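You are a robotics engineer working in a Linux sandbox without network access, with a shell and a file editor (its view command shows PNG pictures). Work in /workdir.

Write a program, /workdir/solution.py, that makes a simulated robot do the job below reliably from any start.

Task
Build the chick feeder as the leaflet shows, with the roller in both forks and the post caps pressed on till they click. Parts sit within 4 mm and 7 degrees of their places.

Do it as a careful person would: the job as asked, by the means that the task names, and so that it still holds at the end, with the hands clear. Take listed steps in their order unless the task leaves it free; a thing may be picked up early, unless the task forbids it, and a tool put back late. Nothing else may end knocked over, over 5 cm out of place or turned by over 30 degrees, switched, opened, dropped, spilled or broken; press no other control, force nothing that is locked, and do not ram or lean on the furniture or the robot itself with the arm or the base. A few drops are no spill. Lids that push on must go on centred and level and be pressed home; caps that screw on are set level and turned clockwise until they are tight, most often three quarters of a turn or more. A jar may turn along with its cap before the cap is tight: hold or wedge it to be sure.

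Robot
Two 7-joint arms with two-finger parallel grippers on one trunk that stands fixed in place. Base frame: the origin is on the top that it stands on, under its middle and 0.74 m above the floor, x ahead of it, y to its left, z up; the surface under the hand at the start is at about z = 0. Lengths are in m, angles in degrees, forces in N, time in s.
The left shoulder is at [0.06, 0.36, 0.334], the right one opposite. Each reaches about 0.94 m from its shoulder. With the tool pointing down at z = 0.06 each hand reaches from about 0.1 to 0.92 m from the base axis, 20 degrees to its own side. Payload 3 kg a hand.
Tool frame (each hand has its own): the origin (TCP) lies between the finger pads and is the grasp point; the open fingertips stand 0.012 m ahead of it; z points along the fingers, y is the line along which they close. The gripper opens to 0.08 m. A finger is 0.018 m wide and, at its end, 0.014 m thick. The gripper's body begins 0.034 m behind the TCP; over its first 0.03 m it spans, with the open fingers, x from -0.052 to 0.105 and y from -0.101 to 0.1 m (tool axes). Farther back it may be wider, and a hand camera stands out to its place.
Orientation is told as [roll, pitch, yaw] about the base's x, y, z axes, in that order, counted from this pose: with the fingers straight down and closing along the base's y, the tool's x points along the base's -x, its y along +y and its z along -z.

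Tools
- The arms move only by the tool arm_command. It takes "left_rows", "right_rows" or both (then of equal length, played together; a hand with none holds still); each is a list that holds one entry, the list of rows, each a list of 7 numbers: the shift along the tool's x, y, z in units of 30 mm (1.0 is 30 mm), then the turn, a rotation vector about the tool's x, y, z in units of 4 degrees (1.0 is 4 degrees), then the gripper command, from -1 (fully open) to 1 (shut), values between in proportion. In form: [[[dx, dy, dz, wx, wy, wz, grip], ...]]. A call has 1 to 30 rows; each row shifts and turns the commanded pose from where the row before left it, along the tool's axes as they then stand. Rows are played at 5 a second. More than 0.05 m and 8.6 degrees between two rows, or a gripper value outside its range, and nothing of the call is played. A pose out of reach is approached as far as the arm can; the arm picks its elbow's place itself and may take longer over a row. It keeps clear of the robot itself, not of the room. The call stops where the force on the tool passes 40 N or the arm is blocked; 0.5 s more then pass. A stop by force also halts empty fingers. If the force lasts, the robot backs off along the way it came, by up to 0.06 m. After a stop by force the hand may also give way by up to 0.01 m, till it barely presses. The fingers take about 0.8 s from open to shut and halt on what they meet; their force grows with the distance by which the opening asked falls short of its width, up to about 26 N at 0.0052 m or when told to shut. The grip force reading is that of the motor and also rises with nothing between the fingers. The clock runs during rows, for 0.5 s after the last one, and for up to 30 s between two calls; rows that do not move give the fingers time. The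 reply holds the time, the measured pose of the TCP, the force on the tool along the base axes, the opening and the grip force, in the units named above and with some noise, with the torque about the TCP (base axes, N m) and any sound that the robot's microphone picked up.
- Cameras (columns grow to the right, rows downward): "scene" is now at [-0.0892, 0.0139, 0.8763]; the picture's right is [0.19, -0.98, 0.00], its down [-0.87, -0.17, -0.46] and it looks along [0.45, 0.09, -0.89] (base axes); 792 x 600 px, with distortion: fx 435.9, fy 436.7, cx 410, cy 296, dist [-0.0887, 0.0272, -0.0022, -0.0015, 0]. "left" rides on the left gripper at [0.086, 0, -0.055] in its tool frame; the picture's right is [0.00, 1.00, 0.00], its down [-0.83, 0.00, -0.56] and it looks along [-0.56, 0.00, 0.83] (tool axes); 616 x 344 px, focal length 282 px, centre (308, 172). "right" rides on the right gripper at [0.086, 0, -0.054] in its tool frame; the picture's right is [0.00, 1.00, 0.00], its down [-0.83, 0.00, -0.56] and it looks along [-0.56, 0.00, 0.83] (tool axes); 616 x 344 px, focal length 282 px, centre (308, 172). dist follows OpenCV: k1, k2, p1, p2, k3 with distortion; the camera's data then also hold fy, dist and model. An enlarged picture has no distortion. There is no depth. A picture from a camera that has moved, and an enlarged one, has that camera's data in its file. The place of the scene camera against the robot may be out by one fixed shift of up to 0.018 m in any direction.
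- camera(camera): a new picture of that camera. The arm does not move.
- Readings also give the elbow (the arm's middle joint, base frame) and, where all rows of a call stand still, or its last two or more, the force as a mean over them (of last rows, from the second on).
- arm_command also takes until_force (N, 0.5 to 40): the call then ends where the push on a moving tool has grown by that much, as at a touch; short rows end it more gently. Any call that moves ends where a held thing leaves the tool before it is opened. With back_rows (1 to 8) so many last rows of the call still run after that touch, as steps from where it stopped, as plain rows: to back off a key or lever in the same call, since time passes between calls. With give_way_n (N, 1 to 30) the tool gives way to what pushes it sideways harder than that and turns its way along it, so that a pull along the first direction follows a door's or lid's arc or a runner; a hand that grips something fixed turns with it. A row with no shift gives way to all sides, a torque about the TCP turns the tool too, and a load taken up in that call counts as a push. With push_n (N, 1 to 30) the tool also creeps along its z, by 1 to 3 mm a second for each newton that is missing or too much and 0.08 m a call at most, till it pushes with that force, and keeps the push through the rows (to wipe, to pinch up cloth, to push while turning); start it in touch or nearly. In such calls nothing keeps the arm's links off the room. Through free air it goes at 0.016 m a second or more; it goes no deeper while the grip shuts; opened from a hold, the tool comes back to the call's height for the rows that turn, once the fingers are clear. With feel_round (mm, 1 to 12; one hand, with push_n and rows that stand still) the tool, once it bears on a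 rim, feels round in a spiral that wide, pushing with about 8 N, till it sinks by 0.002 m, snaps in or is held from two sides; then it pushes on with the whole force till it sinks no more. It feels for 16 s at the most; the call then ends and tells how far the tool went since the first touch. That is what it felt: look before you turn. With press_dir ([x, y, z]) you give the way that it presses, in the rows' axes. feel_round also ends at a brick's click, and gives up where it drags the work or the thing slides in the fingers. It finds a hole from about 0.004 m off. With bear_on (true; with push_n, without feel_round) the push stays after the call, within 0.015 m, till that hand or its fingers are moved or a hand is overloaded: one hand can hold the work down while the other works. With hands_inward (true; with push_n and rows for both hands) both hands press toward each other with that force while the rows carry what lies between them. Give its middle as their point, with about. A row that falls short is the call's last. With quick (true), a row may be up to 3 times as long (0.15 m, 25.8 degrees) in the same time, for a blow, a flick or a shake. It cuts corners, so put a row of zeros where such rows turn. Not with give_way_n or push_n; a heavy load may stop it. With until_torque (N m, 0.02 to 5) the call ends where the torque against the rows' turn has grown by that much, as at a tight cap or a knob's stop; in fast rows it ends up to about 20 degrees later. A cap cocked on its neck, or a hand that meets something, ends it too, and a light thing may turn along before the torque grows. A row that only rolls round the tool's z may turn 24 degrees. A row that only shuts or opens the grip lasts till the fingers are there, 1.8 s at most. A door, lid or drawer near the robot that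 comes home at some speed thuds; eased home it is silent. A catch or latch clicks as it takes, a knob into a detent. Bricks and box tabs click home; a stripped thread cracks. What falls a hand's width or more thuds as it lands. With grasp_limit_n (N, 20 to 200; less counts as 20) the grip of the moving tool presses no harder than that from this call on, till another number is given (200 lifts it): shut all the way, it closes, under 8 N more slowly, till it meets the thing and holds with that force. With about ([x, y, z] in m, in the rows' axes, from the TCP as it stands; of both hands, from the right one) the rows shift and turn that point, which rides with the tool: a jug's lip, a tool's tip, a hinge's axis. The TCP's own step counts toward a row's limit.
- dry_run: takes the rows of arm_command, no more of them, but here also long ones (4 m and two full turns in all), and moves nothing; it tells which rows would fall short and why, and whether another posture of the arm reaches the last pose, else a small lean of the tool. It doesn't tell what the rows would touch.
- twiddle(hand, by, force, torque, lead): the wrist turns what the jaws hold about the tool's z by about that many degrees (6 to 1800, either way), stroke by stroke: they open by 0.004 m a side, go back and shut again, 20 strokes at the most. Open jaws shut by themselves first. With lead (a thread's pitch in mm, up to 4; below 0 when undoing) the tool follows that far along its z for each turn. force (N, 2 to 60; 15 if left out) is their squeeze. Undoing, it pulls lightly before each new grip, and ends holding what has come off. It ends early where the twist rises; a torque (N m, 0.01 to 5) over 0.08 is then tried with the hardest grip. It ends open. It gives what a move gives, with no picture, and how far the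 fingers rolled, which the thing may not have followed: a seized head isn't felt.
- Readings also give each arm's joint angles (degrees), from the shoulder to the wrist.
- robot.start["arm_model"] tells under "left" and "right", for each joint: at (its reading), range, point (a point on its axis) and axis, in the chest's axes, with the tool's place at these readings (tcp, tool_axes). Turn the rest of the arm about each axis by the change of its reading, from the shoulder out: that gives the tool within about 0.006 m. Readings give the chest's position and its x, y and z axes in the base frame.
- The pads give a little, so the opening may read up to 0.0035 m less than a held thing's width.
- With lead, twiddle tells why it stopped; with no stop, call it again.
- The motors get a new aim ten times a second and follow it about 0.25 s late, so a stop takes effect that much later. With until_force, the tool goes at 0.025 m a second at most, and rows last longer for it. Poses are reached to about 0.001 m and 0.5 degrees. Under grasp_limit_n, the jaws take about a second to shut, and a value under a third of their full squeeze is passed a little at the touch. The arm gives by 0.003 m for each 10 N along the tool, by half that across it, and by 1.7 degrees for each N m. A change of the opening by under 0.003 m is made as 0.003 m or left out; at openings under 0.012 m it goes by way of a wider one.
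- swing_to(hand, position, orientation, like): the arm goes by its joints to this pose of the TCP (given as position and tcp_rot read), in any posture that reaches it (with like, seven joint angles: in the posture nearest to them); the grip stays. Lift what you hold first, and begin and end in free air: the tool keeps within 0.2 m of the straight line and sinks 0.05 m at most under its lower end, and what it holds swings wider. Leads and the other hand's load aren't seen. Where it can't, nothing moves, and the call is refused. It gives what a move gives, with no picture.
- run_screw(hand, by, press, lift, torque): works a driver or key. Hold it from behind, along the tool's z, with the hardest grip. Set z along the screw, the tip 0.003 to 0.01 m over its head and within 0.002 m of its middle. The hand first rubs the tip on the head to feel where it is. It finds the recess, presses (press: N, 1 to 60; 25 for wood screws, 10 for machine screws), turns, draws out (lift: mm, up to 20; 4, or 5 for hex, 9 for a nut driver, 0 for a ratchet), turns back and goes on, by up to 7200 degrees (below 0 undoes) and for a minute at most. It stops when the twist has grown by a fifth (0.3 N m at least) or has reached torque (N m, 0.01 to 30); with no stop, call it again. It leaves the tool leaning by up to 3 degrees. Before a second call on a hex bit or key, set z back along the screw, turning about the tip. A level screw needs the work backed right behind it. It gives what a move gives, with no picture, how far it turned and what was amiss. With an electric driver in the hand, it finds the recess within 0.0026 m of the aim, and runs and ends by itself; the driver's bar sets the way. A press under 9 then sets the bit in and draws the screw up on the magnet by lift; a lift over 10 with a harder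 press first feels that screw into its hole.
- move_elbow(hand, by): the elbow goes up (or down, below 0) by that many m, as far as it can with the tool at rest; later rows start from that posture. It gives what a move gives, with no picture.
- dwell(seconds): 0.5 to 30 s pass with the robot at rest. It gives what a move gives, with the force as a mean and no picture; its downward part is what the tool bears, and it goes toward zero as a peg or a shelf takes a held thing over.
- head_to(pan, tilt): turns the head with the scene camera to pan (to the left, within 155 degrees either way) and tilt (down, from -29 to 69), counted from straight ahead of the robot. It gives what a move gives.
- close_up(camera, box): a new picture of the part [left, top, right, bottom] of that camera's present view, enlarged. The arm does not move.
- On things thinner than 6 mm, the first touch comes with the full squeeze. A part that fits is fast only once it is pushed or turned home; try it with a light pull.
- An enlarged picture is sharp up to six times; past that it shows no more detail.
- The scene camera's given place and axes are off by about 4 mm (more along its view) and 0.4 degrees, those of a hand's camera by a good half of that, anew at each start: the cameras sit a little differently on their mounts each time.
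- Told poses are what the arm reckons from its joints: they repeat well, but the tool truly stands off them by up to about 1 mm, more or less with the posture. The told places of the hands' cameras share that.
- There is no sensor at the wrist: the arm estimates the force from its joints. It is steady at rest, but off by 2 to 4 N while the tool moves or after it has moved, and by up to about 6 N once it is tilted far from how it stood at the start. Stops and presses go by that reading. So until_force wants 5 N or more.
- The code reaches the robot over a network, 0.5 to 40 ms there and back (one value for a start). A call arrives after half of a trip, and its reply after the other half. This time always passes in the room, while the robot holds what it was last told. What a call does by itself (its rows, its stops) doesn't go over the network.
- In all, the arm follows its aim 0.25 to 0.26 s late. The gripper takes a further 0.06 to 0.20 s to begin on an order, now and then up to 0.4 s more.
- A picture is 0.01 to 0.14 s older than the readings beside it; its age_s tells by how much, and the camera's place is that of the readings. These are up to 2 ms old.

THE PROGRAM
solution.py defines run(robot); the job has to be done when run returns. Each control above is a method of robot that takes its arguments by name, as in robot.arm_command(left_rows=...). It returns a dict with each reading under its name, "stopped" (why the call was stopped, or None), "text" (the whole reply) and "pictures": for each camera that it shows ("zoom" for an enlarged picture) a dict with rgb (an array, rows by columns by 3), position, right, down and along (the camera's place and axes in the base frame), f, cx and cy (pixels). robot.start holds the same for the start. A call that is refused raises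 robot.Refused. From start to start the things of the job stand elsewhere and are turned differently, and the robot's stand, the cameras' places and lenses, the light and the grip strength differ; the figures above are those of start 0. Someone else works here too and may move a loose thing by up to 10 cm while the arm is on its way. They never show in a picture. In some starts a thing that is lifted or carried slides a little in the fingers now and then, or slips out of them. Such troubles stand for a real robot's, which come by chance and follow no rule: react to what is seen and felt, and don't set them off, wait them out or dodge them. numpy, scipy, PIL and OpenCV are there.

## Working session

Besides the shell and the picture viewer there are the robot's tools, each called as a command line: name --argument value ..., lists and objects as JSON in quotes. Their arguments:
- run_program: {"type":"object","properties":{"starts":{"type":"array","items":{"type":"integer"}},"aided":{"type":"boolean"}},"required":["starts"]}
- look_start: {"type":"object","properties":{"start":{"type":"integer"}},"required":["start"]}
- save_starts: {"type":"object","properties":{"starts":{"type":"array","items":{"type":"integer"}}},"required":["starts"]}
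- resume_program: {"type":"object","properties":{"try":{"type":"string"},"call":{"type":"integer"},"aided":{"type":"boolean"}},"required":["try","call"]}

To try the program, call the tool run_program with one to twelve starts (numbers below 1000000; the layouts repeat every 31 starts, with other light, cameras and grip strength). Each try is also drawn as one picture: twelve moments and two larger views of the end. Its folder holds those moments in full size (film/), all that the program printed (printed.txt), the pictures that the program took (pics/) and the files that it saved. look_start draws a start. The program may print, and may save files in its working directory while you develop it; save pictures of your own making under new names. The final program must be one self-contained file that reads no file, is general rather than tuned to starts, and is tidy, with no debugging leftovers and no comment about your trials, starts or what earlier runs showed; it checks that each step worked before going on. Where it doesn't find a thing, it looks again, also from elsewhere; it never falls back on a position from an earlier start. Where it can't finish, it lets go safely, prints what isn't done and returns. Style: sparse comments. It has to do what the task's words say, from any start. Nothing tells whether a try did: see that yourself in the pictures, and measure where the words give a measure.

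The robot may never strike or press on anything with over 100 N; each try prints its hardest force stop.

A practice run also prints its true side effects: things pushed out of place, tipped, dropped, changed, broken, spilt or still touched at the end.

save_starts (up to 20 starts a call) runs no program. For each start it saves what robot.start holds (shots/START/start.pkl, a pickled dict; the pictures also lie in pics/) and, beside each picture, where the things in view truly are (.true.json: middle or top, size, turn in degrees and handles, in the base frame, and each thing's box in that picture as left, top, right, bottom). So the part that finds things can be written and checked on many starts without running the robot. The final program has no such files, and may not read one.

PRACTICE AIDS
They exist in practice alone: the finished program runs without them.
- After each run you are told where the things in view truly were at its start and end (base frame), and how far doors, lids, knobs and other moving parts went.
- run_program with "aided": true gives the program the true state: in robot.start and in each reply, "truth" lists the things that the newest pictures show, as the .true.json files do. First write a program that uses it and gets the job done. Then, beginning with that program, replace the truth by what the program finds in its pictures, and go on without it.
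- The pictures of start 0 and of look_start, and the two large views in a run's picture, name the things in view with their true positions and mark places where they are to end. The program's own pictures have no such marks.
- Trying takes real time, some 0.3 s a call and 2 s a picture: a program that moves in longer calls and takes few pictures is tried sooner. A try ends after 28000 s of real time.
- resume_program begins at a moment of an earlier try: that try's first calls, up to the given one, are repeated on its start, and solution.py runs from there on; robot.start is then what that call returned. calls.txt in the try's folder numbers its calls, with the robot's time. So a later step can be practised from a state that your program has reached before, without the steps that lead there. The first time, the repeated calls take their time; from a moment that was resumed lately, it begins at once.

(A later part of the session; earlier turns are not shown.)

```bash
cd /workdir && cat src/d_find.py src/e_kin.py src/f_rig.py
```

```text
# ---------------------------------------------------------------- finding things by colour

def across(half, count):
    return np.linspace(-half, half, count)


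def tinted(hue_from, hue_to, least, most):
    """A test for a range of hues and saturations."""
    def test(rgb):
        hue, saturation, value = cv2.split(cv2.cvtColor(rgb, cv2.COLOR_RGB2HSV))
        return ((hue - hue_from) % 360 <= hue_to - hue_from) & (saturation >= least) & (saturation <= most) & (value > 12)
    return test


def green_wire(rgb):
    green = 1 - (rgb[..., ::2].max(2) + 2) / (rgb[..., 1] + 2)
    wire = green > np.clip(0.2 + cv2.morphologyEx(green, cv2.MORPH_OPEN, np.ones((13, 13))), 0.06, 0.42)
    return cv2.dilate(cv2.erode(np.uint8(wire), np.ones((3, 3))), np.ones((5, 5)))


class Looks:
    """A thing's tint, points of it that show the tint, and how it can rest."""

    def __init__(self, tint, core, *rests):
        self.tint, self.rests = tint, rests
        self.core = core[np.argsort(np.linalg.norm(core - np.median(core, axis=0), axis=1))]


TABLE_TINT = tinted(140, 205, 0.18, 0.9)
FIXTURE_TINT = tinted(15, 60, 0.4, 1)
RACK_DEPTH = Shape("racks", [box(2000, 2000, (0, 19))])
LOOKS = {
    BASE: Looks(tinted(28, 66, 0.12, 1), np.vstack([grid(across(160, 9), (-50, 0, 50), 0), grid((-179, 179), (-69, 0), -26)]),
                shift(z=BASE_HEIGHT)),
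    LEAFLET: Looks(tinted(0, 360, 0, 0.28), np.vstack([grid(0, across(203, 15), 6), grid(0, (-204, 204), (40, 80, 120))]),
                   spin(y=29)),
    TROUGH: Looks(tinted(0, 360, 0, 0.2), grid(across(114, 11), (-22, 0, 22), 40), np.eye(4)),
    DIVIDER: Looks(tinted(43, 64, 0.5, 1), grid(0, across(22, 5), (17, 30, 43, 55)), shift(z=4 * MM)),
    HOOP: Looks(green_wire, np.vstack([along(a, b, 9 * MM) for a, b, _ in HOOP.rods])[2:-2], shift(z=3.7 * MM)),
    POST: Looks(tinted(15, 41, 0.72, 1), grid((-10, 10), (-10, 10), (26, 50, 75, 100, 122, 142)), shift(z=3 * MM)),
    ROLLER: Looks(tinted(38, 62, 0.14, 0.85), grid(across(124, 11), (-7, 0, 7), 3), shift(z=15 * MM)),
    CAP: Looks(tinted(-20, 19, 0.55, 1), grid(across(14, 3), across(14, 3), (3, 16)), np.eye(4)),
}


def leans(shape, T):
    """A standing hoop leans in its holes."""
    return shape is HOOP and T[2, 2] > 0.9


def resting_doubt(shape, T, mm):
    """The covariance of a resting thing's pose whose place is known to that many mm."""
    radius = np.hypot(*np.ptp(carry(T, shape.corners), axis=0)[:2]) / 2 / MM
    degrees = (0.3, 2.5 if leans(shape, T) else 0.3, min(mm / radius / DEG, 8.0))
    return spread((mm, mm, 1.5 if shape is ROLLER else 0.5), degrees, spin(z=heading_of(T)))


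def halo(shape, rest):
    """Pairs of points round a resting shape, of which one at least lies outside its outline in any picture."""
    if shape is LEAFLET:
        return np.vstack([grid(-12, across(200, 7), 0), grid((0, 25, 50), (-225, 225), 0)])[:, None]
    points = carry(rest, np.vstack([shape.corners, LOOKS[shape].core]))
    low, high = points.min(0), points.max(0)
    ring = np.array([xy for xy in itertools.product(across(1, 5), repeat=2) if np.abs(xy).max() == 1])
    ring = (low + high)[:2] / 2 + ring * ((high - low)[:2] / 2 + np.clip(np.max(high - low) / 25, 7 * MM, 15 * MM))
    return np.array([[(x, y, z) for z in (low[2], high[2])] for x, y in ring])


def guesses(shape, view, marks, rest, allowed):
    """Poses at which the shape would cover its tint in the picture, the best first."""
    core, around = carry(rest, LOOKS[shape].core), halo(shape, rest)
    size = np.linalg.norm(np.ptp(core[:, :2], axis=0))
    step = np.clip(size / 50, 2 * MM, 6 * MM)
    spots = view.at_height(np.argwhere(marks > 0)[:, ::-1], core[0, 2])
    cells = np.unique(np.rint(spots[allowed(spots)] / step) @ (1, 1j, 0))
    spots = np.column_stack([cells.real, cells.imag, np.zeros(len(cells))]) * step
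    found, marks = [], cv2.GaussianBlur(marks.astype(np.float32), (0, 0), 1.0)
    for yaw in np.arange(0, 360, np.clip(3 * step / size / DEG, 3, 10)):
        T = spin(z=yaw) @ shift(*-core[0, :2])
        points = carry(T, core)
        near = spots[view.read(marks, spots[:, None] + points[::4]).mean(1) > 0.1]
        score = view.read(marks, near[:, None] + points).mean(1)
        score -= (view.read(marks, near[:, None, None] + carry(T, around)).min(2) > 0).mean(1)
        found += [(score[i], near[i], T @ rest) for i in np.flatnonzero(score > 0.25)]
    found.sort(key=lambda entry: -entry[0])
    spots, left = np.array([spot for _, spot, _ in found]), np.ones(len(found), bool)
    while left.any():
        _, spot, T = found[left.argmax()]
        left &= np.linalg.norm(spots - spot, axis=1) > max(0.022, size / 5)
        if allowed(carry(shift(*spot) @ T, shape.corners)).mean() > 0.7:
            yield shift(*spot) @ T


def tinge(shape, T, view, marks):
    """The share of the thing that shows its tint, of what can be seen of it."""
    seen = view.read(marks, carry(T, LOOKS[shape].core))
    return (seen > 0).sum() / max((seen != 0).sum(), 0.3 * len(seen))


def find(shape, view, allowed, others=(), most=1, rests=None):
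    """Fits of the things of that shape that the picture shows where allowed, the best first."""
    marks, fits = view.marks(LOOKS[shape].tint), []
    for rest in rests or LOOKS[shape].rests[:1]:
        upright = shape in (DIVIDER, HOOP, POST) and bool(abs(rest[2, 2]) > 0.9)
        cover = list(others) + [(RACK_DEPTH, np.eye(4))] * upright
        doubt = 3 + np.hypot(*np.ptp(carry(rest, shape.corners), axis=0)[:2]) / MM / 60
        for T in itertools.islice(guesses(shape, view, marks, rest, allowed), most + 2):
            for yaw in range(0, 180, 30) if shape is POST and upright else (0,):
                cov = resting_doubt(shape, T, doubt) + spread((0, 0, 1.4), 0)
                fit = Fit(shape, T @ spin(z=yaw), cov, [view], cover, tries=int(30 * doubt))
                fit.tinge, fit.rest = tinge(shape, fit.T, view, marks), rest
                fits.append(fit)
    found, taken = [], [(other, T) for other, T in others if other in LOOKS]
    for fit in sorted(fits, key=lambda f: -f.support * f.tinge):
        middle = carry(fit.T, shape.middle)
        twice = any(other is shape and np.linalg.norm(carry(T, shape.middle) - middle) < 0.022 for other, T in taken)
        if fit.tinge > 0.7 and fit.support > 0.38 and not twice and Solids([(shape, fit.T)]).gap(Solids(taken)) > -6 * MM:
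            found.append(fit)
            taken.append((shape, fit.T))
    return found[:most]


def colour_balance(view, base):
    """Gains that give the base's top the hue 48 and the table the hue 168."""
    points = carry(base, grid(across(160, 21), (-52, 52), 0))
    points = points[view.shows(view.project(points)[0]) & ~Solids(view.blockers).hide(view.eye, points)]
    wood = np.median(view.read(view.rgb, points), axis=0)
    table = view.rgb[view.marks(TABLE_TINT) > 0].mean(0)
    red, blue = np.linalg.solve([wood[::2] * (0.8, 0.2), table[::2] * (-0.2, 1)], [wood[1], 0.8 * table[1]])
    return np.clip([red, 1, blue], 0.7, 1.4)


def table_top(view):
    """The least and the greatest x and y of the table."""
    painted = cv2.morphologyEx(np.uint8(view.marks(TABLE_TINT) > 0), cv2.MORPH_OPEN, np.ones((9, 9)))
    _, labels, stats, _ = cv2.connectedComponentsWithStats(painted)
    large = 1 + np.flatnonzero(stats[1:, cv2.CC_STAT_AREA] > 0.03 * stats[1:, cv2.CC_STAT_AREA].max())
    spots = view.at_height(np.argwhere(np.isin(labels, large))[::7, ::-1], 0.0)[:, :2]
    return spots.min(0), spots.max(0)


def fixtures(view, things, allowed):
    """Low boxes over the brown blocks on the table that are none of the known things."""
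    view = copy.copy(view)
    view.blockers = view.blockers + things
    brown = cv2.morphologyEx(np.uint8(view.marks(FIXTURE_TINT) > 0), cv2.MORPH_OPEN, np.ones((5, 5)))
    count, labels = cv2.connectedComponents(brown)
    found = []
    for label in range(1, count):
        spots = view.at_height(np.argwhere(labels == label)[:, ::-1], 0.015)
        (x, y), (length, width), angle = cv2.minAreaRect(np.float32(spots[:, :2] / MM))
        if allowed(spots).all() and length * width > 60 and len(spots) > 60:
            found.append((Shape("fixture", [box(length / 2 + 2, width / 2 + 2, (0, 19))]), shift(x * MM, y * MM) @ spin(z=angle)))
    return found


# ---------------------------------------------------------------- the arms' geometry

CAMERA = pose((0.0855, 0, -0.0545), np.array([[0, -0.8273, -0.5617], [1, 0, 0], [0, -0.5617, 0.8273]]))
PALM = Shape("palm", [box(22, 103, (-64, -33)), box(32, 103, (-108, -64)), box((-54, -20), 18, (-80, -40)),
                      box(25, 92, (-148, -108)), box(44, 44, (-200, -100))])
BOOM = Shape("boom", [box((74, 110), 17, (-84, -48)), box((20, 80), 8, (-100, -66))])
FINGER = Shape("finger", [box(9, (0, 14), (-9, 12)), box(10, (6, 20), (-20, -9)), box(11, (10, 27), (-34, -20))])
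FOOT = Shape("foot", [box((-155, 22), 97, (0, 30)), box((-150, 52), 72, (0, 100)), box((-100, 72), 45, (0, 145))])
MAST = Shape("mast", [box(50, 25, (0, 48)), box(25, 50, (0, 48)), box(39, 39, (0, 80)), box((-130, 76), 27, (75, 116))],
             rods=[(np.array([0, 0, 0.11]), np.array([-0.17, 0, 0.78]), 20 * MM)])
HEAD = Shape("head", [box((-220, -20), 90, (780, 950))])
KNUCKLE = Shape("knuckle", [box(52, 52, 52)])


def hand_at(T, width, boom=True):
    fingers = [(FINGER, T @ side @ shift(y=width / 2)) for side in (np.eye(4), HALF_TURN[0])]
    return fingers + [(PALM, T)] + [(BOOM, T)] * boom


def beads(placed):
    """Middles and radii of balls that roughly fill the shapes."""
    middles, radii = [], []
    for shape, T in placed:
        for frame, half in shape.blocks:
            counts = np.ceil(half / max(1.3 * half.min(), 12 * MM)).astype(int)
            cells = itertools.product(*((2 * np.arange(n) + 1) / n - 1 for n in counts))
            middles.append(carry(T @ frame, np.array(list(cells)) * half))
            radii.append(np.full(counts.prod(), 0.85 * np.linalg.norm(half / counts)))
    return np.vstack(middles), np.concatenate(radii)


def rolls(axis, angles):
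    """Rotations about one axis, or one axis each, by many angles."""
    return Rotation.from_rotvec(axis * np.asarray(angles)[:, None]).as_matrix()


def dot(a, b):
    return (a * b).sum(-1)


def angle_about(axis, u, v):
    return np.arctan2(dot(axis, np.cross(u, v)), dot(u, v) - dot(axis, u) * dot(axis, v))


def angles_for(axis, u, v, value):
    """The two turns of u about the axis after which u . v has that value; NaN where there are none."""
    fixed = dot(axis, u) * dot(axis, v)
    ratio = (value - fixed) / np.maximum(np.hypot(dot(axis, np.cross(u, v)), dot(u, v) - fixed), 1e-9)
    swing = np.where(np.abs(ratio) <= 1, np.arccos(np.clip(ratio, -1, 1)), np.nan)
    return angle_about(axis, u, v)[:, None] + swing[:, None] * (-1, 1)


class Arm:
    """Forward and inverse kinematics of one arm, with balls that wrap its links. Angles in degrees."""

    def __init__(self, model, chest):
        self.at = np.array(model["at"], float)
        self.low, self.high = np.array(model["range"], float).T
        self.point = carry(chest, model["point"])
        self.axis = unit(np.array(model["axis"]) @ chest[:3, :3].T)
        self.tool = chest @ pose(model["tcp"], Rotation.from_matrix(np.array(model["tool_axes"]).T).as_matrix())
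        shoulder, top, elbow, wrist = self.point[[0, 2, 3, 4]]
        back = self.axis[4] * np.sign(self.axis[4] @ (elbow - wrist))
        balls = [(0, shoulder - UP * d, 0.06) for d in (0.16, 0.09)]
        balls += [(1, shoulder + self.axis[1] * d, 0.066) for d in (-0.06, 0, 0.06)]
        balls += [(1, shoulder + (top - shoulder) * k, 0.06) for k in (0.3, 0.55, 0.8)]
        self.trunk = len(balls)
        balls += [(2, elbow + self.axis[3] * d, 0.062) for d in (-0.05, 0.05)]
        balls += [(3, wrist + back * d, 0.06) for d in (0.34, 0.27, 0.2)]
        self.wrist = len(balls)
        balls += [(4, wrist + back * d + self.axis[5] * s, 0.048) for d in (0.13, 0.06, 0) for s in (-0.06, 0.06)]
        balls += [(5, wrist, 0.055)] + [(6, carry(self.tool, (0, 0, z)), 0.052) for z in (-0.25, -0.2)]
        self.link, self.ball, self.radius = (np.array(column) for column in zip(*balls))

    def links(self, q):
        R, t, motions = np.tile(np.eye(3), (len(q), 1, 1)), np.zeros((len(q), 3)), []
        for point, axis, angle in zip(self.point, self.axis, ((q - self.at) * DEG).T):
            step = rolls(axis, angle)
            t = t + (R @ (point - step @ point)[..., None])[..., 0]
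            R = R @ step
            motions.append((R, t))
        return np.stack([R for R, _ in motions], 1), np.stack([t for _, t in motions], 1)

    def place(self, q):
        """The tool's poses and the middles of the balls at these postures."""
        R, t = self.links(q)
        tools = np.tile(np.eye(4), (len(q), 1, 1))
        tools[:, :3, :3], tools[:, :3, 3] = R[:, 6], t[:, 6]
        return tools @ self.tool, (R[:, self.link] @ self.ball[..., None])[..., 0] + t[:, self.link]

    def postures(self, T, last=None):
        """Joint angles that put the tool at T: all of them, for each given angle of the last joint."""
        a, (shoulder, elbow, wrist, flange) = self.axis, self.point[[0, 3, 4, 6]]
        last = np.arange(self.low[6] + 2, self.high[6], 1.0) if last is None else last
        moved = T @ inverse(self.tool)
        undo = rolls(a[6], (self.at[6] - last) * DEG)
        s = {"q7": (last - self.at[6]) * DEG, "hand": moved[:3, :3] @ undo,
             "reach": carry(moved, undo @ (wrist - flange) + flange) - shoulder}

        def branch(name, angles):
            rows, columns = np.nonzero(np.isfinite(angles))
            s.update({key: value[rows] for key, value in s.items()})
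            s[name] = angles[rows, columns]
            return len(rows)

        fore, upper = wrist - elbow, shoulder - elbow
        value = (fore @ fore + upper @ upper - dot(s["reach"], s["reach"])) / 2
        if not branch("q4", angles_for(a[3], np.tile(fore, (len(last), 1)), upper, value)):
            return np.zeros((0, 7))
        s["bend"] = rolls(a[3], s["q4"])
        bent, way = unit(s["bend"] @ fore - upper), unit(s["reach"])
        hinge = unit(np.cross(bent, way))
        s["aim"] = rolls(hinge, angle_about(hinge, bent, way))
        if not branch("swivel", angles_for(way, s["aim"] @ s["bend"] @ a[4], s["hand"] @ a[5], a[4] @ a[5])):
            return np.zeros((0, 7))
        s["arm"] = rolls(unit(s["reach"]), s["swivel"]) @ s["aim"]
        lean = np.clip(s["arm"] @ a[2] @ a[0], -0.999999, 0.999999)
        if not branch("q2", angles_for(a[1], np.tile(a[2], (len(lean), 1)), a[0], lean)):
            return np.zeros((0, 7))
        second = rolls(a[1], s["q2"])
        q1 = angle_about(a[0], second @ a[2], s["arm"] @ a[2])
        q3 = angle_about(a[2], a[1], (rolls(a[0], q1) @ second).transpose(0, 2, 1) @ s["arm"] @ a[1])
        rest = (s["arm"] @ s["bend"]).transpose(0, 2, 1) @ s["hand"]
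        q5 = angle_about(a[4], a[5], rest @ a[5])
        q6 = angle_about(a[5], a[4], rolls(a[4], -q5) @ rest @ a[4])
        q = np.column_stack([q1, s["q2"], q3, s["q4"], q5, q6, s["q7"]]) / DEG + self.at
        q = (q - self.low) % 360 + self.low
        return q[self.slack(q).min(1) > 1.5]

    def slack(self, q):
        return np.minimum(q - self.low, self.high - q)

    def strain(self, q):
        """Low for postures well inside the joints' ranges, with the elbow up and the wrist plain."""
        tight = np.maximum(0, 1 - self.slack(q) / (35, 25, 35, 15, 35, 25, 30))
        return 4 * (tight ** 2).sum(1) + (q[:, 2] / 90) ** 2 + (q[:, 4] / 120) ** 2 + (q[:, 0] / 170) ** 2

    def follow(self, q, T):
        """The posture at T that the arm would slip into from q nearby, or None."""
        options = self.postures(T, q[6] + 30 * np.linspace(-1, 1, 121) ** 3 + np.linspace(-6, 6, 121))
        if not len(options):
            return None
        change = np.abs(options - q)
        best = np.argmin(((change / 25) ** 2).sum(1) + self.strain(options))
        return options[best] if change[best].max() < 40 else None


# ---------------------------------------------------------------- the robot

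OPEN = 0.08
FINEST = np.array([MM] * 3 + [0.5 * DEG] * 3)


class Dropped(Trouble):
    """The part has left the fingers."""


class Refusal(Trouble):
    """The robot will not make a move."""


def numbers(array):
    return np.asarray(array, float).tolist()


def raised(T, height, way=UP):
    return shift(*(way * height)) @ T


class Hand:
    """One arm. T is where its tool is, aim where it was told to be, hold the part's pose in the tool's frame."""

    def __init__(self, name, arm):
        self.name, self.arm = name, arm
        self.grip, self.way = -1.0, UP
        self.part = self.hold = self.held_width = self.way_out = None
        high = pose((0.45, arm.point[0, 1], 0.6)) @ POINTING_DOWN
        options = arm.postures(high)
        self.park = high, options[arm.strain(options).argmin()]

    def read(self, reply):
        def value(key):
            return np.array(reply[f"{self.name}_{key}"], float)

        self.T = pose(value("position")) @ spin(*value("tcp_rot")) @ POINTING_DOWN
        self.q, self.force = value("joint angles"), value("wrist_force")
        self.width = float(value("gripper_width"))

    def empty(self):
        return self.width < self.held_width - min(self.held_width / 2, 6 * MM)

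    def load(self):
        return [(self.part.shape, self.hold)] if self.part else []

    def blocks(self):
        """The hand and the arm as boxes that block a view."""
        return hand_at(self.T, self.width) + [(KNUCKLE, shift(*ball)) for ball in self.arm.place(self.q[None])[1][0]]

    def body(self):
        """Middles and radii of balls round the whole arm, its hand and what it holds."""
        middles, radii = beads(hand_at(np.eye(4), self.width) + self.load())
        return np.vstack([self.arm.place(self.q[None])[1][0], carry(self.T, middles)]), np.r_[self.arm.radius, radii]


class Rig:
    """Moves the hands and takes pictures."""

    def __init__(self, robot):
        self.robot, self.mounts, self.balance, self.heard = robot, Mounts(), {}, ""
        start = robot.start
        chest = pose(start["chest position"], np.array(start["chest axes"]).T)
        self.hands = [Hand(name, Arm(start["arm_model"][name], chest)) for name in HANDS]
        self.trunk = [(MAST, np.eye(4))] + [(FOOT, shift(*hand.arm.point[0, :2])) for hand in self.hands]
        self.note(start)
        for hand in self.hands:
            hand.aim = hand.T
            hand.lens = carry(inverse(hand.T), start["pictures"][hand.name]["position"])

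    def note(self, reply):
        for hand in self.hands:
            hand.read(reply)
        self.heard += str(reply.get("heard") or "")
        return reply

    def clicked(self):
        return "snap" in self.heard or "click" in self.heard

    def other(self, hand):
        return self.hands[hand is self.hands[0]]

    def moved(self, hand, reply, aim):
        self.note(reply)
        hand.aim = hand.T if aim is None or reply["stopped"] else aim
        if hand.part and hand.empty():
            raise Dropped(f"the {hand.part.shape.name} slipped out of the fingers")
        return reply["stopped"]

    def glide(self, hand, target, step=0.025, **options):
        """A straight move. Tells why it was stopped, if it was."""
        distance, angle = apart(hand.aim, target)
        count = int(np.clip(np.ceil(max(distance / step, angle / min(7.0, 300 * step))), 1, 30))
        rows, T, delta = [], hand.aim, offset(hand.aim, target) / count
        for _ in range(count):
            local = delta.reshape(2, 3) @ T[:3, :3]
            rows.append(numbers([*local[0] / 0.03, *local[1] / (4 * DEG), hand.grip]))
            T = nudged(T, delta)
        reply = self.robot.arm_command(**{f"{hand.name}_rows": [rows]}, **options)
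        return self.moved(hand, reply, target)

    def go(self, hand, target, **options):
        """A straight move through free air, which has to arrive."""
        for _ in range(2):
            stopped = self.glide(hand, target, **options)
            distance, angle = apart(hand.T, target)
            if distance < 2 * MM and angle < 1.5:
                return
            hand.aim = hand.T
            if stopped:
                break
        raise Trouble(f"the {hand.name} hand fell short by {distance / MM:.0f} mm ({stopped or 'out of reach'})")

    def trim(self, hand, target, point=(0, 0, 0)):
        """Brings a point of the tool as near to its place at the target as the arm's finest steps allow."""
        for _ in range(3):
            delta = np.rint(offset(hand.T, target) / FINEST * 0.9) * FINEST
            delta[:3] = 0
            delta[:3] = np.rint((carry(target, point) - carry(nudged(hand.T, delta), point)) / MM * 0.95) * MM
            if not delta.any() or self.glide(hand, nudged(hand.aim, delta), step=0.01):
                return

    def feel(self, hand, **options):
        """Presses straight down from where the tool is."""
        down = numbers(-UP @ hand.T[:3, :3])
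        rows = [[0.0] * 6 + [hand.grip]] * 5
        return self.moved(hand, self.robot.arm_command(**{f"{hand.name}_rows": [rows]}, press_dir=down, **options), None)

    def jaws(self, hand, width):
        grip = float(np.clip(1 - 2 * width / OPEN, -1, 1))
        if grip != hand.grip:
            hand.grip = grip
            self.note(self.robot.arm_command(**{f"{hand.name}_rows": [[[0.0] * 6 + [grip]] * 2]}))

    def swing(self, hand, T, q):
        angles = Rotation.from_matrix((T @ inverse(POINTING_DOWN))[:3, :3]).as_euler("xyz", degrees=True)
        try:
            reply = self.robot.swing_to(hand=hand.name, position=numbers(T[:3, 3]), orientation=numbers(angles),
                                        like=numbers(q))
        except self.robot.Refused as refusal:
            raise Refusal(f"the {hand.name} arm cannot swing there: {refusal}")
        if self.moved(hand, reply, T):
            raise Trouble(f"the {hand.name} arm was stopped on its way")

    def view(self, picture, camera):
        blockers = list(self.trunk)
        for hand in self.hands:
            if camera == hand.name:
                blockers += hand_at(hand.T, hand.width, boom=False)
                picture = dict(picture, position=carry(hand.T, hand.lens))  # the tool's reading is the finer one
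            else:
                blockers += hand.blocks()
        return View(picture, camera, self.mounts.mend[camera], blockers, self.balance.get(camera, 1.0))

    def look(self, camera):
        return self.view(self.robot.camera(camera=camera)["pictures"][camera], camera)

    def zoom(self, frame):
        return self.view(self.robot.close_up(camera="scene", box=[int(e) for e in frame])["pictures"]["zoom"], "scene")

    def overview(self):
        """The whole table from the head, put together from enlarged pictures."""
        self.head = self.look("scene")
        view = copy.copy(self.head)
        width, height = view.size * 0.4
        far, near = np.clip(view.project([(0.72, 0, 0), (-0.05, 0, 0)])[0][:, 1], 0, view.size[1])
        frames = [(left, top, left + width, top + height)
                  for top in (far, near - height) for left in np.linspace(0, view.size[0] - width, 3)]
        view.sharpen([self.zoom(frame) for frame in frames], 2.5)
        return view

    def close_up(self, points):
        """An enlarged picture of these points from the head."""
        camera = self.head
        pixels = camera.project(points)[0]
        half = np.maximum(np.ptp(pixels, axis=0) / 2 + 12, camera.size / 12)
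        half = min((half / camera.size).max(), 0.5) * camera.size
        middle = np.clip((pixels.min(0) + pixels.max(0)) / 2, half, camera.size - half)
        return self.zoom([*(middle - half), *(middle + half)])
```

```bash
cd /workdir && cat src/g_plan.py
```

```text
# ---------------------------------------------------------------- the room and the ways through it

JIG = Shape("jig", [box(186, 76, (-38, -25))])
STAND = Shape("stand", [box((0, 195), 210, (0, 4))])
RACKS = {HOOP: Shape("rack", [box(18, 55, (0, 20))]), DIVIDER: Shape("rack", [box(21, 34, (0, 17))]),
         POST: Shape("rack", [box(28, 28, (0, 26))])}


class Part:
    """A part at T. Its rest is its pose on the table, but for a turn about the vertical and a level shift."""

    def __init__(self, shape, T, rest):
        self.shape, self.T, self.rest = shape, T, rest
        self.built = self.held = self.handy = False
        self.failed = []
        self.settle()

    def settle(self):
        if self.rest is not None:
            flat = self.T @ inverse(self.rest)
            lean = -np.arcsin(flat[2, 0]) / DEG * leans(self.shape, self.rest)
            self.T = pose((*flat[:2, 3], 0)) @ spin(z=heading_of(flat)) @ self.rest @ spin(y=lean)

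    def distrust(self, hand, grasp):
        """What a grasp costs for being like those that have failed."""
        alike = [np.linalg.norm(old.T[:3, 3] - grasp.T[:3, 3]) < 12 * MM and abs(old.T[:3, 1] @ grasp.T[:3, 1]) > 0.9
                 for _, old in self.failed]
        return sum(alike) + 1.5 * self.failed.count((hand, grasp))

    @property
    def middle(self):
        return carry(self.T, self.shape.middle)


class Room:
    """What stands where."""

    def __init__(self, trunk, low, high):
        self.low, self.high = low, high
        (_, right), (far, left) = low / MM, high / MM
        beyond = [box((far + 50, far + 400), 2000, 1500), box(2000, (right - 400, right - 60), 1500),
                  box(2000, (left + 150, left + 900), (0, 290))]
        self.bounds = trunk + [(HEAD, np.eye(4)), (Shape("walls", beyond), np.eye(4))]
        self.fixed, self.parts, self.base = [], [], None
        self.to_come = []  # parts imagined in their places, when planning ahead

    def on_table(self, points):
        return ((points[:, :2] > self.low) & (points[:, :2] < self.high)).all(1)

    def things(self, *without):
        gone = [shape for shape, _ in self.to_come]
        parts = [(p.shape, p.T) for p in self.parts if not p.held and p not in without and p.shape not in gone]
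        return self.fixed + [(BASE, self.base), (JIG, self.base)] + parts + self.to_come

    def solids(self, *without):
        return Solids(self.bounds + self.things(*without))

    def loose(self, shape):
        return [p for p in self.parts if p.shape is shape and not p.built and not p.held]


class Grasp:
    """A way to take a part: T is the tool's pose in the part's frame before the jaws shut, shut the pose after.

    A grasp that is askew or aside lets the jaws turn or push the part into line.
    """

    def __init__(self, point, heading, width, cost, tilt=0, along=0, aside=0, askew=0):
        self.width = width * MM
        self.cost = cost + (tilt / 14) ** 2 + abs(aside) / 5 + (askew / 18) ** 2
        self.fine = abs(tilt) <= 30 and self.cost < 7
        rise = 12 * np.cos(tilt * DEG) + 9 * abs(np.sin(tilt * DEG)) - 12
        centre, lean = shift(*np.array(point) * MM + UP * rise * MM) @ spin(z=heading), spin(y=tilt) @ POINTING_DOWN
        self.shut = centre @ shift(x=along * MM) @ lean
        self.T = centre @ spin(z=askew) @ shift(along * MM, aside * MM) @ lean
        across_jaws = width * (np.cos(askew * DEG) + abs(np.sin(askew * DEG)))
        self.opening = min((across_jaws + 18 + 2 * abs(aside)) * MM, OPEN)


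def grasps(point, heading, width, cost=0.0, tilts=(15, 30, 45), alongs=(), asides=(), askews=(), lean=15):
    def both(values):
        return [0] + [s * v for v in values for s in (-1, 1)]

    return [Grasp(point, heading + side, width, cost + abs(along) / lean, tilt, along, aside, askew)
            for side, tilt, along, aside, askew in itertools.product((0, 180), *map(both, (tilts, alongs, asides, askews)))]


GRASPS = {
    TROUGH: grasps((0, 0, 26), 0, 56, alongs=(35, 70, 100)),
    DIVIDER: grasps((0, 0, 52), 0, 50) + grasps((0, 0, 52), 90, 5, 0.5, asides=(20,)),
    HOOP: grasps((0, 0, 93.7), 90, 5, tilts=(15, 30)),
    POST: grasps((0, 0, 133), 0, 26, tilts=(15, 30)) + grasps((0, 0, 133), 90, 26, 0.5, tilts=(15, 30)),
    ROLLER: grasps((0, 0, 3), 0, 26, alongs=(30, 60, 90, 120), asides=(20,)),
    CAP: [grasp for heading in (0, 90) for grasp in grasps(
        (0, 0, 15), heading, 34, tilts=(15, 30, 45, 60), alongs=(13,), asides=(12,), askews=(20, 38), lean=2)],
}
HOVER = 0.085
Plan = namedtuple("Plan", "cost part hand grasp seat")


class Planner:
    """Chooses postures and ways that keep an arm, its hand and its load clear of everything."""

    def __init__(self, rig, room):
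        self.rig, self.room = rig, room

    def hand_gap(self, T, width, solids):
        """How far the hand is from coming too near to anything; below zero it is."""
        fingers, body = hand_at(T, width)[:2], hand_at(T, width)[2:]
        lowest = min(carry(P, shape.corners)[:, 2].min() for shape, P in fingers + body)
        if lowest < 1.5 * MM or Solids(fingers).gap(solids) < 0.8 * MM:
            return -1.0
        return Solids(body).gap(solids) - 5 * MM

    def arm_gap(self, hand, q, solids, other, tool=None):
        """The least distance from the arm to anything at each posture; with tool, also from these balls on it."""
        arm = hand.arm
        tools, balls = arm.place(q)
        own, own_radii = beads(hand_at(np.eye(4), OPEN / 2)) if tool is None else tool
        own = own @ tools[:, :3, :3].transpose(0, 2, 1) + tools[:, None, :3, 3]
        moving = np.concatenate([balls[:, arm.trunk:], own], 1)
        radii = np.r_[arm.radius[arm.trunk:], own_radii]
        count = len(radii) if tool else len(arm.radius) - arm.trunk
        room = solids.distance(moving[:, :count].reshape(-1, 3)).reshape(len(q), -1)
        gap = (np.minimum(room, moving[:, :count, 2]) - radii[:count]).min(1)
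        fore = arm.wrist - arm.trunk
        between = np.linalg.norm(moving[:, fore:, None] - balls[:, None, :arm.trunk], axis=3)
        gap = np.minimum(gap, (between - radii[fore:, None] - arm.radius[:arm.trunk]).min((1, 2)) - 0.03)
        between = cdist(moving.reshape(-1, 3), other[0]) - other[1]
        return np.minimum(gap, (between.min(1).reshape(len(q), -1) - radii).min(1) - 0.03)

    def parked_body(self, hand):
        idle = copy.copy(hand)
        (idle.T, idle.q), idle.part = hand.park, None
        return idle.body()

    def reach(self, hand, poses, width, solids, other, give=0.0):
        """The cost and the first posture of going through the poses, or None. Give narrows the margins."""
        gaps, arm, most = [], hand.arm, 9 + give / MM
        for T in poses[::-1]:
            gaps.append(self.hand_gap(T, width, solids))
            if gaps[-1] < -give:
                return None
        options = arm.postures(poses[-1])
        if not len(options):
            return None
        options = options[np.argsort(arm.strain(options))]
        options = options[np.sort(np.unique(np.rint(options[:, :6] / 10), axis=0, return_index=True)[1])[:40]]
        room = self.arm_gap(hand, options, solids, other)
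        costs = np.where(room > 5 * MM - give, arm.strain(options) + 20 * np.maximum(0, 0.05 - room), np.inf)
        for _ in range(3):
            q, cost = options[costs.argmin()], costs.min()
            costs[np.abs(options - q).max(1) < 25] = np.inf
            for T in poses[-2::-1]:
                q = arm.follow(q, T) if cost < most else None
                if q is None or self.arm_gap(hand, q[None], solids, other)[0] < 5 * MM - give:
                    break
                cost = max(cost, arm.strain(q[None])[0])
            else:
                if cost < most:
                    return cost + 80 * max(0, 0.015 - min(gaps)), q
        return None

    def approach(self, hand, T, width, solids, other, height=HOVER, give=0.0):
        """The cost, the direction and the first posture of the best way in to T, or None."""
        leaning = T[2, 2] > -0.99 and height == HOVER
        for way in [UP] + [-T[:3, 2], unit(-T[:3, 2] * (2, 2, 1))] * bool(leaning):
            found = self.reach(hand, [raised(T, h, way) for h in np.linspace(height, 0, 4)], width, solids, other, give)
            if found:
                return found[0], way, found[1]
        return None

    def plan(self, part, seats, height, fine=True):
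        """The best hand, grasp, way in, posture and seat for taking the part to one of the seats, or None."""
        around, there = self.room.solids(), self.room.solids(part)
        others = {hand: self.parked_body(self.rig.other(hand)) for hand in self.rig.hands}
        best, known = None, {}
        options = [(grasp.cost + part.distrust(hand, grasp), grasp, hand)
                   for grasp, hand in itertools.product(GRASPS[part.shape], self.rig.hands) if grasp.fine or not fine]
        for least, grasp, hand in sorted(options, key=lambda option: option[0]):
            if best and least + 0.4 > best.cost:
                break
            pick = self.approach(hand, part.T @ grasp.T, grasp.opening, around, others[hand])
            for seat in seats if pick else ():
                T = seat @ grasp.shut
                key = (hand, grasp.width, *np.round(T, 3).ravel())
                if key not in known:
                    known[key] = self.approach(hand, T, grasp.width + 12 * MM, there, others[hand], height)
                if known[key]:
                    travel = np.abs(np.r_[known[key][2] - pick[2], pick[2] - hand.q]).sum() / 1500
                    cost = least + pick[0] + known[key][0] + travel
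                    if not best or cost < best.cost:
                        best = Plan(cost, part, hand, grasp, seat)
        return best

    def plan_ahead(self, part, seats, height, to_come):
        self.room.to_come = to_come
        plan = self.plan(part, seats, height)
        self.room.to_come = []
        return plan

    def free_spots(self, part, seats, height, to_come=(), count=3):
        """Poses on the open table from which the part can well be taken to its seats."""
        solids, was = self.room.solids(part), part.T
        spots = grid(np.arange(150, 720, 40), np.arange(-640, 641, 40), 0)
        spots = spots[self.room.on_table(spots + (0.1, 0.1, 0)) & self.room.on_table(spots - (0.1, 0.1, 0))]
        heading = heading_of(was)
        options = []
        for turned in range(0, 180 if part.shape is not CAP else 90, 30):
            rest = spin(z=heading + turned) @ LOOKS[part.shape].rests[0]
            points = carry(raised(rest, 0.02), LOOKS[part.shape].core[::3])
            room = solids.distance((spots[:, None] + points).reshape(-1, 3)).reshape(len(spots), -1).min(1)
            costs = np.linalg.norm(spots - part.middle, axis=1) + 8 * np.maximum(0, 0.09 - room)
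            options += [(costs[i], shift(*spots[i]) @ rest) for i in np.flatnonzero(room > 0.04)]
        tried, found = [], []
        for _, T in sorted(options, key=lambda o: o[0]):
            if len(found) < count and len(tried) < 25 and all(apart(T, other)[0] > 0.07 for other in tried):
                tried.append(T)
                part.T = T
                plan = self.plan_ahead(part, seats, height, list(to_come))
                found += [T] * bool(plan and plan.cost < 2.5)
        part.T = was
        return [T @ twin for T in found for twin in part.shape.twins if twin[2, 2] > 0]

    def vantages(self, hands, points, distance, headings, slant):
        """Hands, poses and postures from which a camera sees the points, from about that far and that way."""
        miss = np.random.default_rng(0).normal(size=(1200, 6)) * np.linspace(0, 1.5, 1200)[:, None]
        heading = np.resize(headings, len(miss)) + 20 * miss[:, 0]
        sights = Rotation.from_euler("yz", np.column_stack([12 * miss[:, 1] - slant, heading]), degrees=True).apply(-UP)
        eyes = points.mean(0) - sights * distance * np.exp(0.2 * miss[:, 2:3])
        turns = np.column_stack([15 * miss[:, 3], 20 * miss[:, 4] + 0.7 * (34 - slant), heading + 40 * miss[:, 5]])
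        options = []
        for eye, angles, cost in zip(eyes, turns, (miss ** 2) @ (1, 1, 1, 0.4, 0.2, 0.2)):
            T = shift(*eye) @ spin(*angles) @ POINTING_DOWN @ shift(*-CAMERA[:3, 3])
            seen = carry(inverse(T @ CAMERA), points)
            flat = seen[:, :2] / np.maximum(seen[:, 2:], MM)
            if (np.abs(flat) < (0.95, 0.55)).all():
                options.append((cost + 6 * (flat.mean(0) ** 2).sum(), eye, T))
        options.sort(key=lambda option: option[0])
        rooms = {hand: Solids(self.room.bounds + self.room.things() + self.rig.other(hand).blocks()) for hand in hands}
        others, found = {hand: self.rig.other(hand).body() for hand in hands}, []
        for (cost, eye, T), hand in itertools.product(options, hands):
            while found and found[0][0] < cost + 1.5:
                yield found.pop(0)[1:]
            hidden = rooms[hand].hide(eye, points) | Solids(hand_at(T, hand.width, boom=False)).hide(eye, points)
            if hidden.mean() < 0.45 and self.hand_gap(T, hand.width, rooms[hand]) > 0.015:
                reached = self.reach(hand, [T], hand.width, rooms[hand], others[hand])
                if reached:
                    cost += 4 * hidden.mean() + reached[0] + np.abs(reached[1] - hand.q).sum() / 500
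                    found = sorted(found + [(cost, hand, T, reached[1])], key=lambda option: option[0])
        yield from (option[1:] for option in found)

    def routes(self, hand, goal, refused=()):
        """Lists of postures that lead to the goal posture by swings that touch nothing, plain ones first."""
        arm, solids, other = hand.arm, self.room.solids(), self.rig.other(hand).body()
        tool, ends = beads(hand_at(np.eye(4), hand.width) + hand.load()), np.array([hand.q, goal])
        gaps, poses = self.arm_gap(hand, ends, solids, other, tool), arm.place(ends)[0]
        lean = max(30, 10 + np.arccos(np.clip(-poses[:, 2, 2], -1, 1)).max() / DEG) if hand.part else 80

        def clear(a, b):
            if any(np.abs(np.array([a, b]) - leg).max() < 20 for leg in refused):
                return False
            path = np.linspace(a, b, int(np.abs(b - a).max() / 2.5) + 4)
            for some in (path[::-5], path):
                tools = arm.place(some)[0]
                away = np.linalg.norm(tools[:, None, :3, 3] - poses[:, :3, 3], axis=2)
                need = np.minimum(0.03, (gaps - 3 * MM + 0.08 * away).min(1))
                if (tools[:, 2, 2] > -np.cos(lean * DEG)).any() or (self.arm_gap(hand, some, solids, other, tool) < need).any():
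                    return False
            return True

        def exits(q):
            found = [q]
            for way in (UP, unit((1, 0, 1)), unit((1, np.sign(arm.point[0, 1]), 1))):
                rung, T = q, arm.place(q[None])[0][0]
                for _ in range(6 if way is UP else 3):
                    T = raised(T, 0.06, way)
                    rung = arm.follow(rung, T) if T[2, 3] < 0.56 else None
                    if rung is None or not clear(q, rung):
                        break
                    found.append(rung)
            return found

        def shortened(path):
            reached = next(i for i in range(len(path) - 1, 0, -1) if i == 1 or clear(path[0], path[i]))
            return [path[reached]] + (shortened(path[reached:]) if reached < len(path) - 1 else [])

        if clear(hand.q, goal):
            yield [goal]
        outs, ins = exits(hand.q), exits(goal)
        for i, j in sorted(itertools.product(range(len(outs)), range(len(ins))), key=lambda p: (sum(p), max(p)))[1:60]:
            if clear(outs[i], ins[j]):
                yield [outs[i]] * (i > 0) + [ins[j]] * (j > 0) + [goal]
        trees = [[[end[0]]] + [[end[0], q] for q in end[1:]] for end in (outs, ins)]  # each branch from its root on
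        noise, weights = np.random.default_rng(0), np.array([1, 1, 0.8, 0.8, 0.4, 0.4, 0.2])
        for turn_of in range(1200):
            grown, met = trees[turn_of % 2], trees[1 - turn_of % 2]
            aim = noise.normal(grown[noise.integers(len(grown))][-1] + noise.random() * (ends[1 - turn_of % 2] - ends[turn_of % 2]) / 2,
                               noise.uniform(4, 20) / weights ** 0.5)
            branch = min(grown, key=lambda b: np.linalg.norm((b[-1] - aim) * weights))
            if arm.slack(aim).min() > 4 and clear(branch[-1], aim):
                grown.append(branch + [aim])
                nearest = min(met, key=lambda b: np.linalg.norm((b[-1] - aim) * weights))
                if clear(aim, nearest[-1]):
                    yield shortened((grown[-1] + nearest[::-1])[::1 - 2 * (turn_of % 2)])
```

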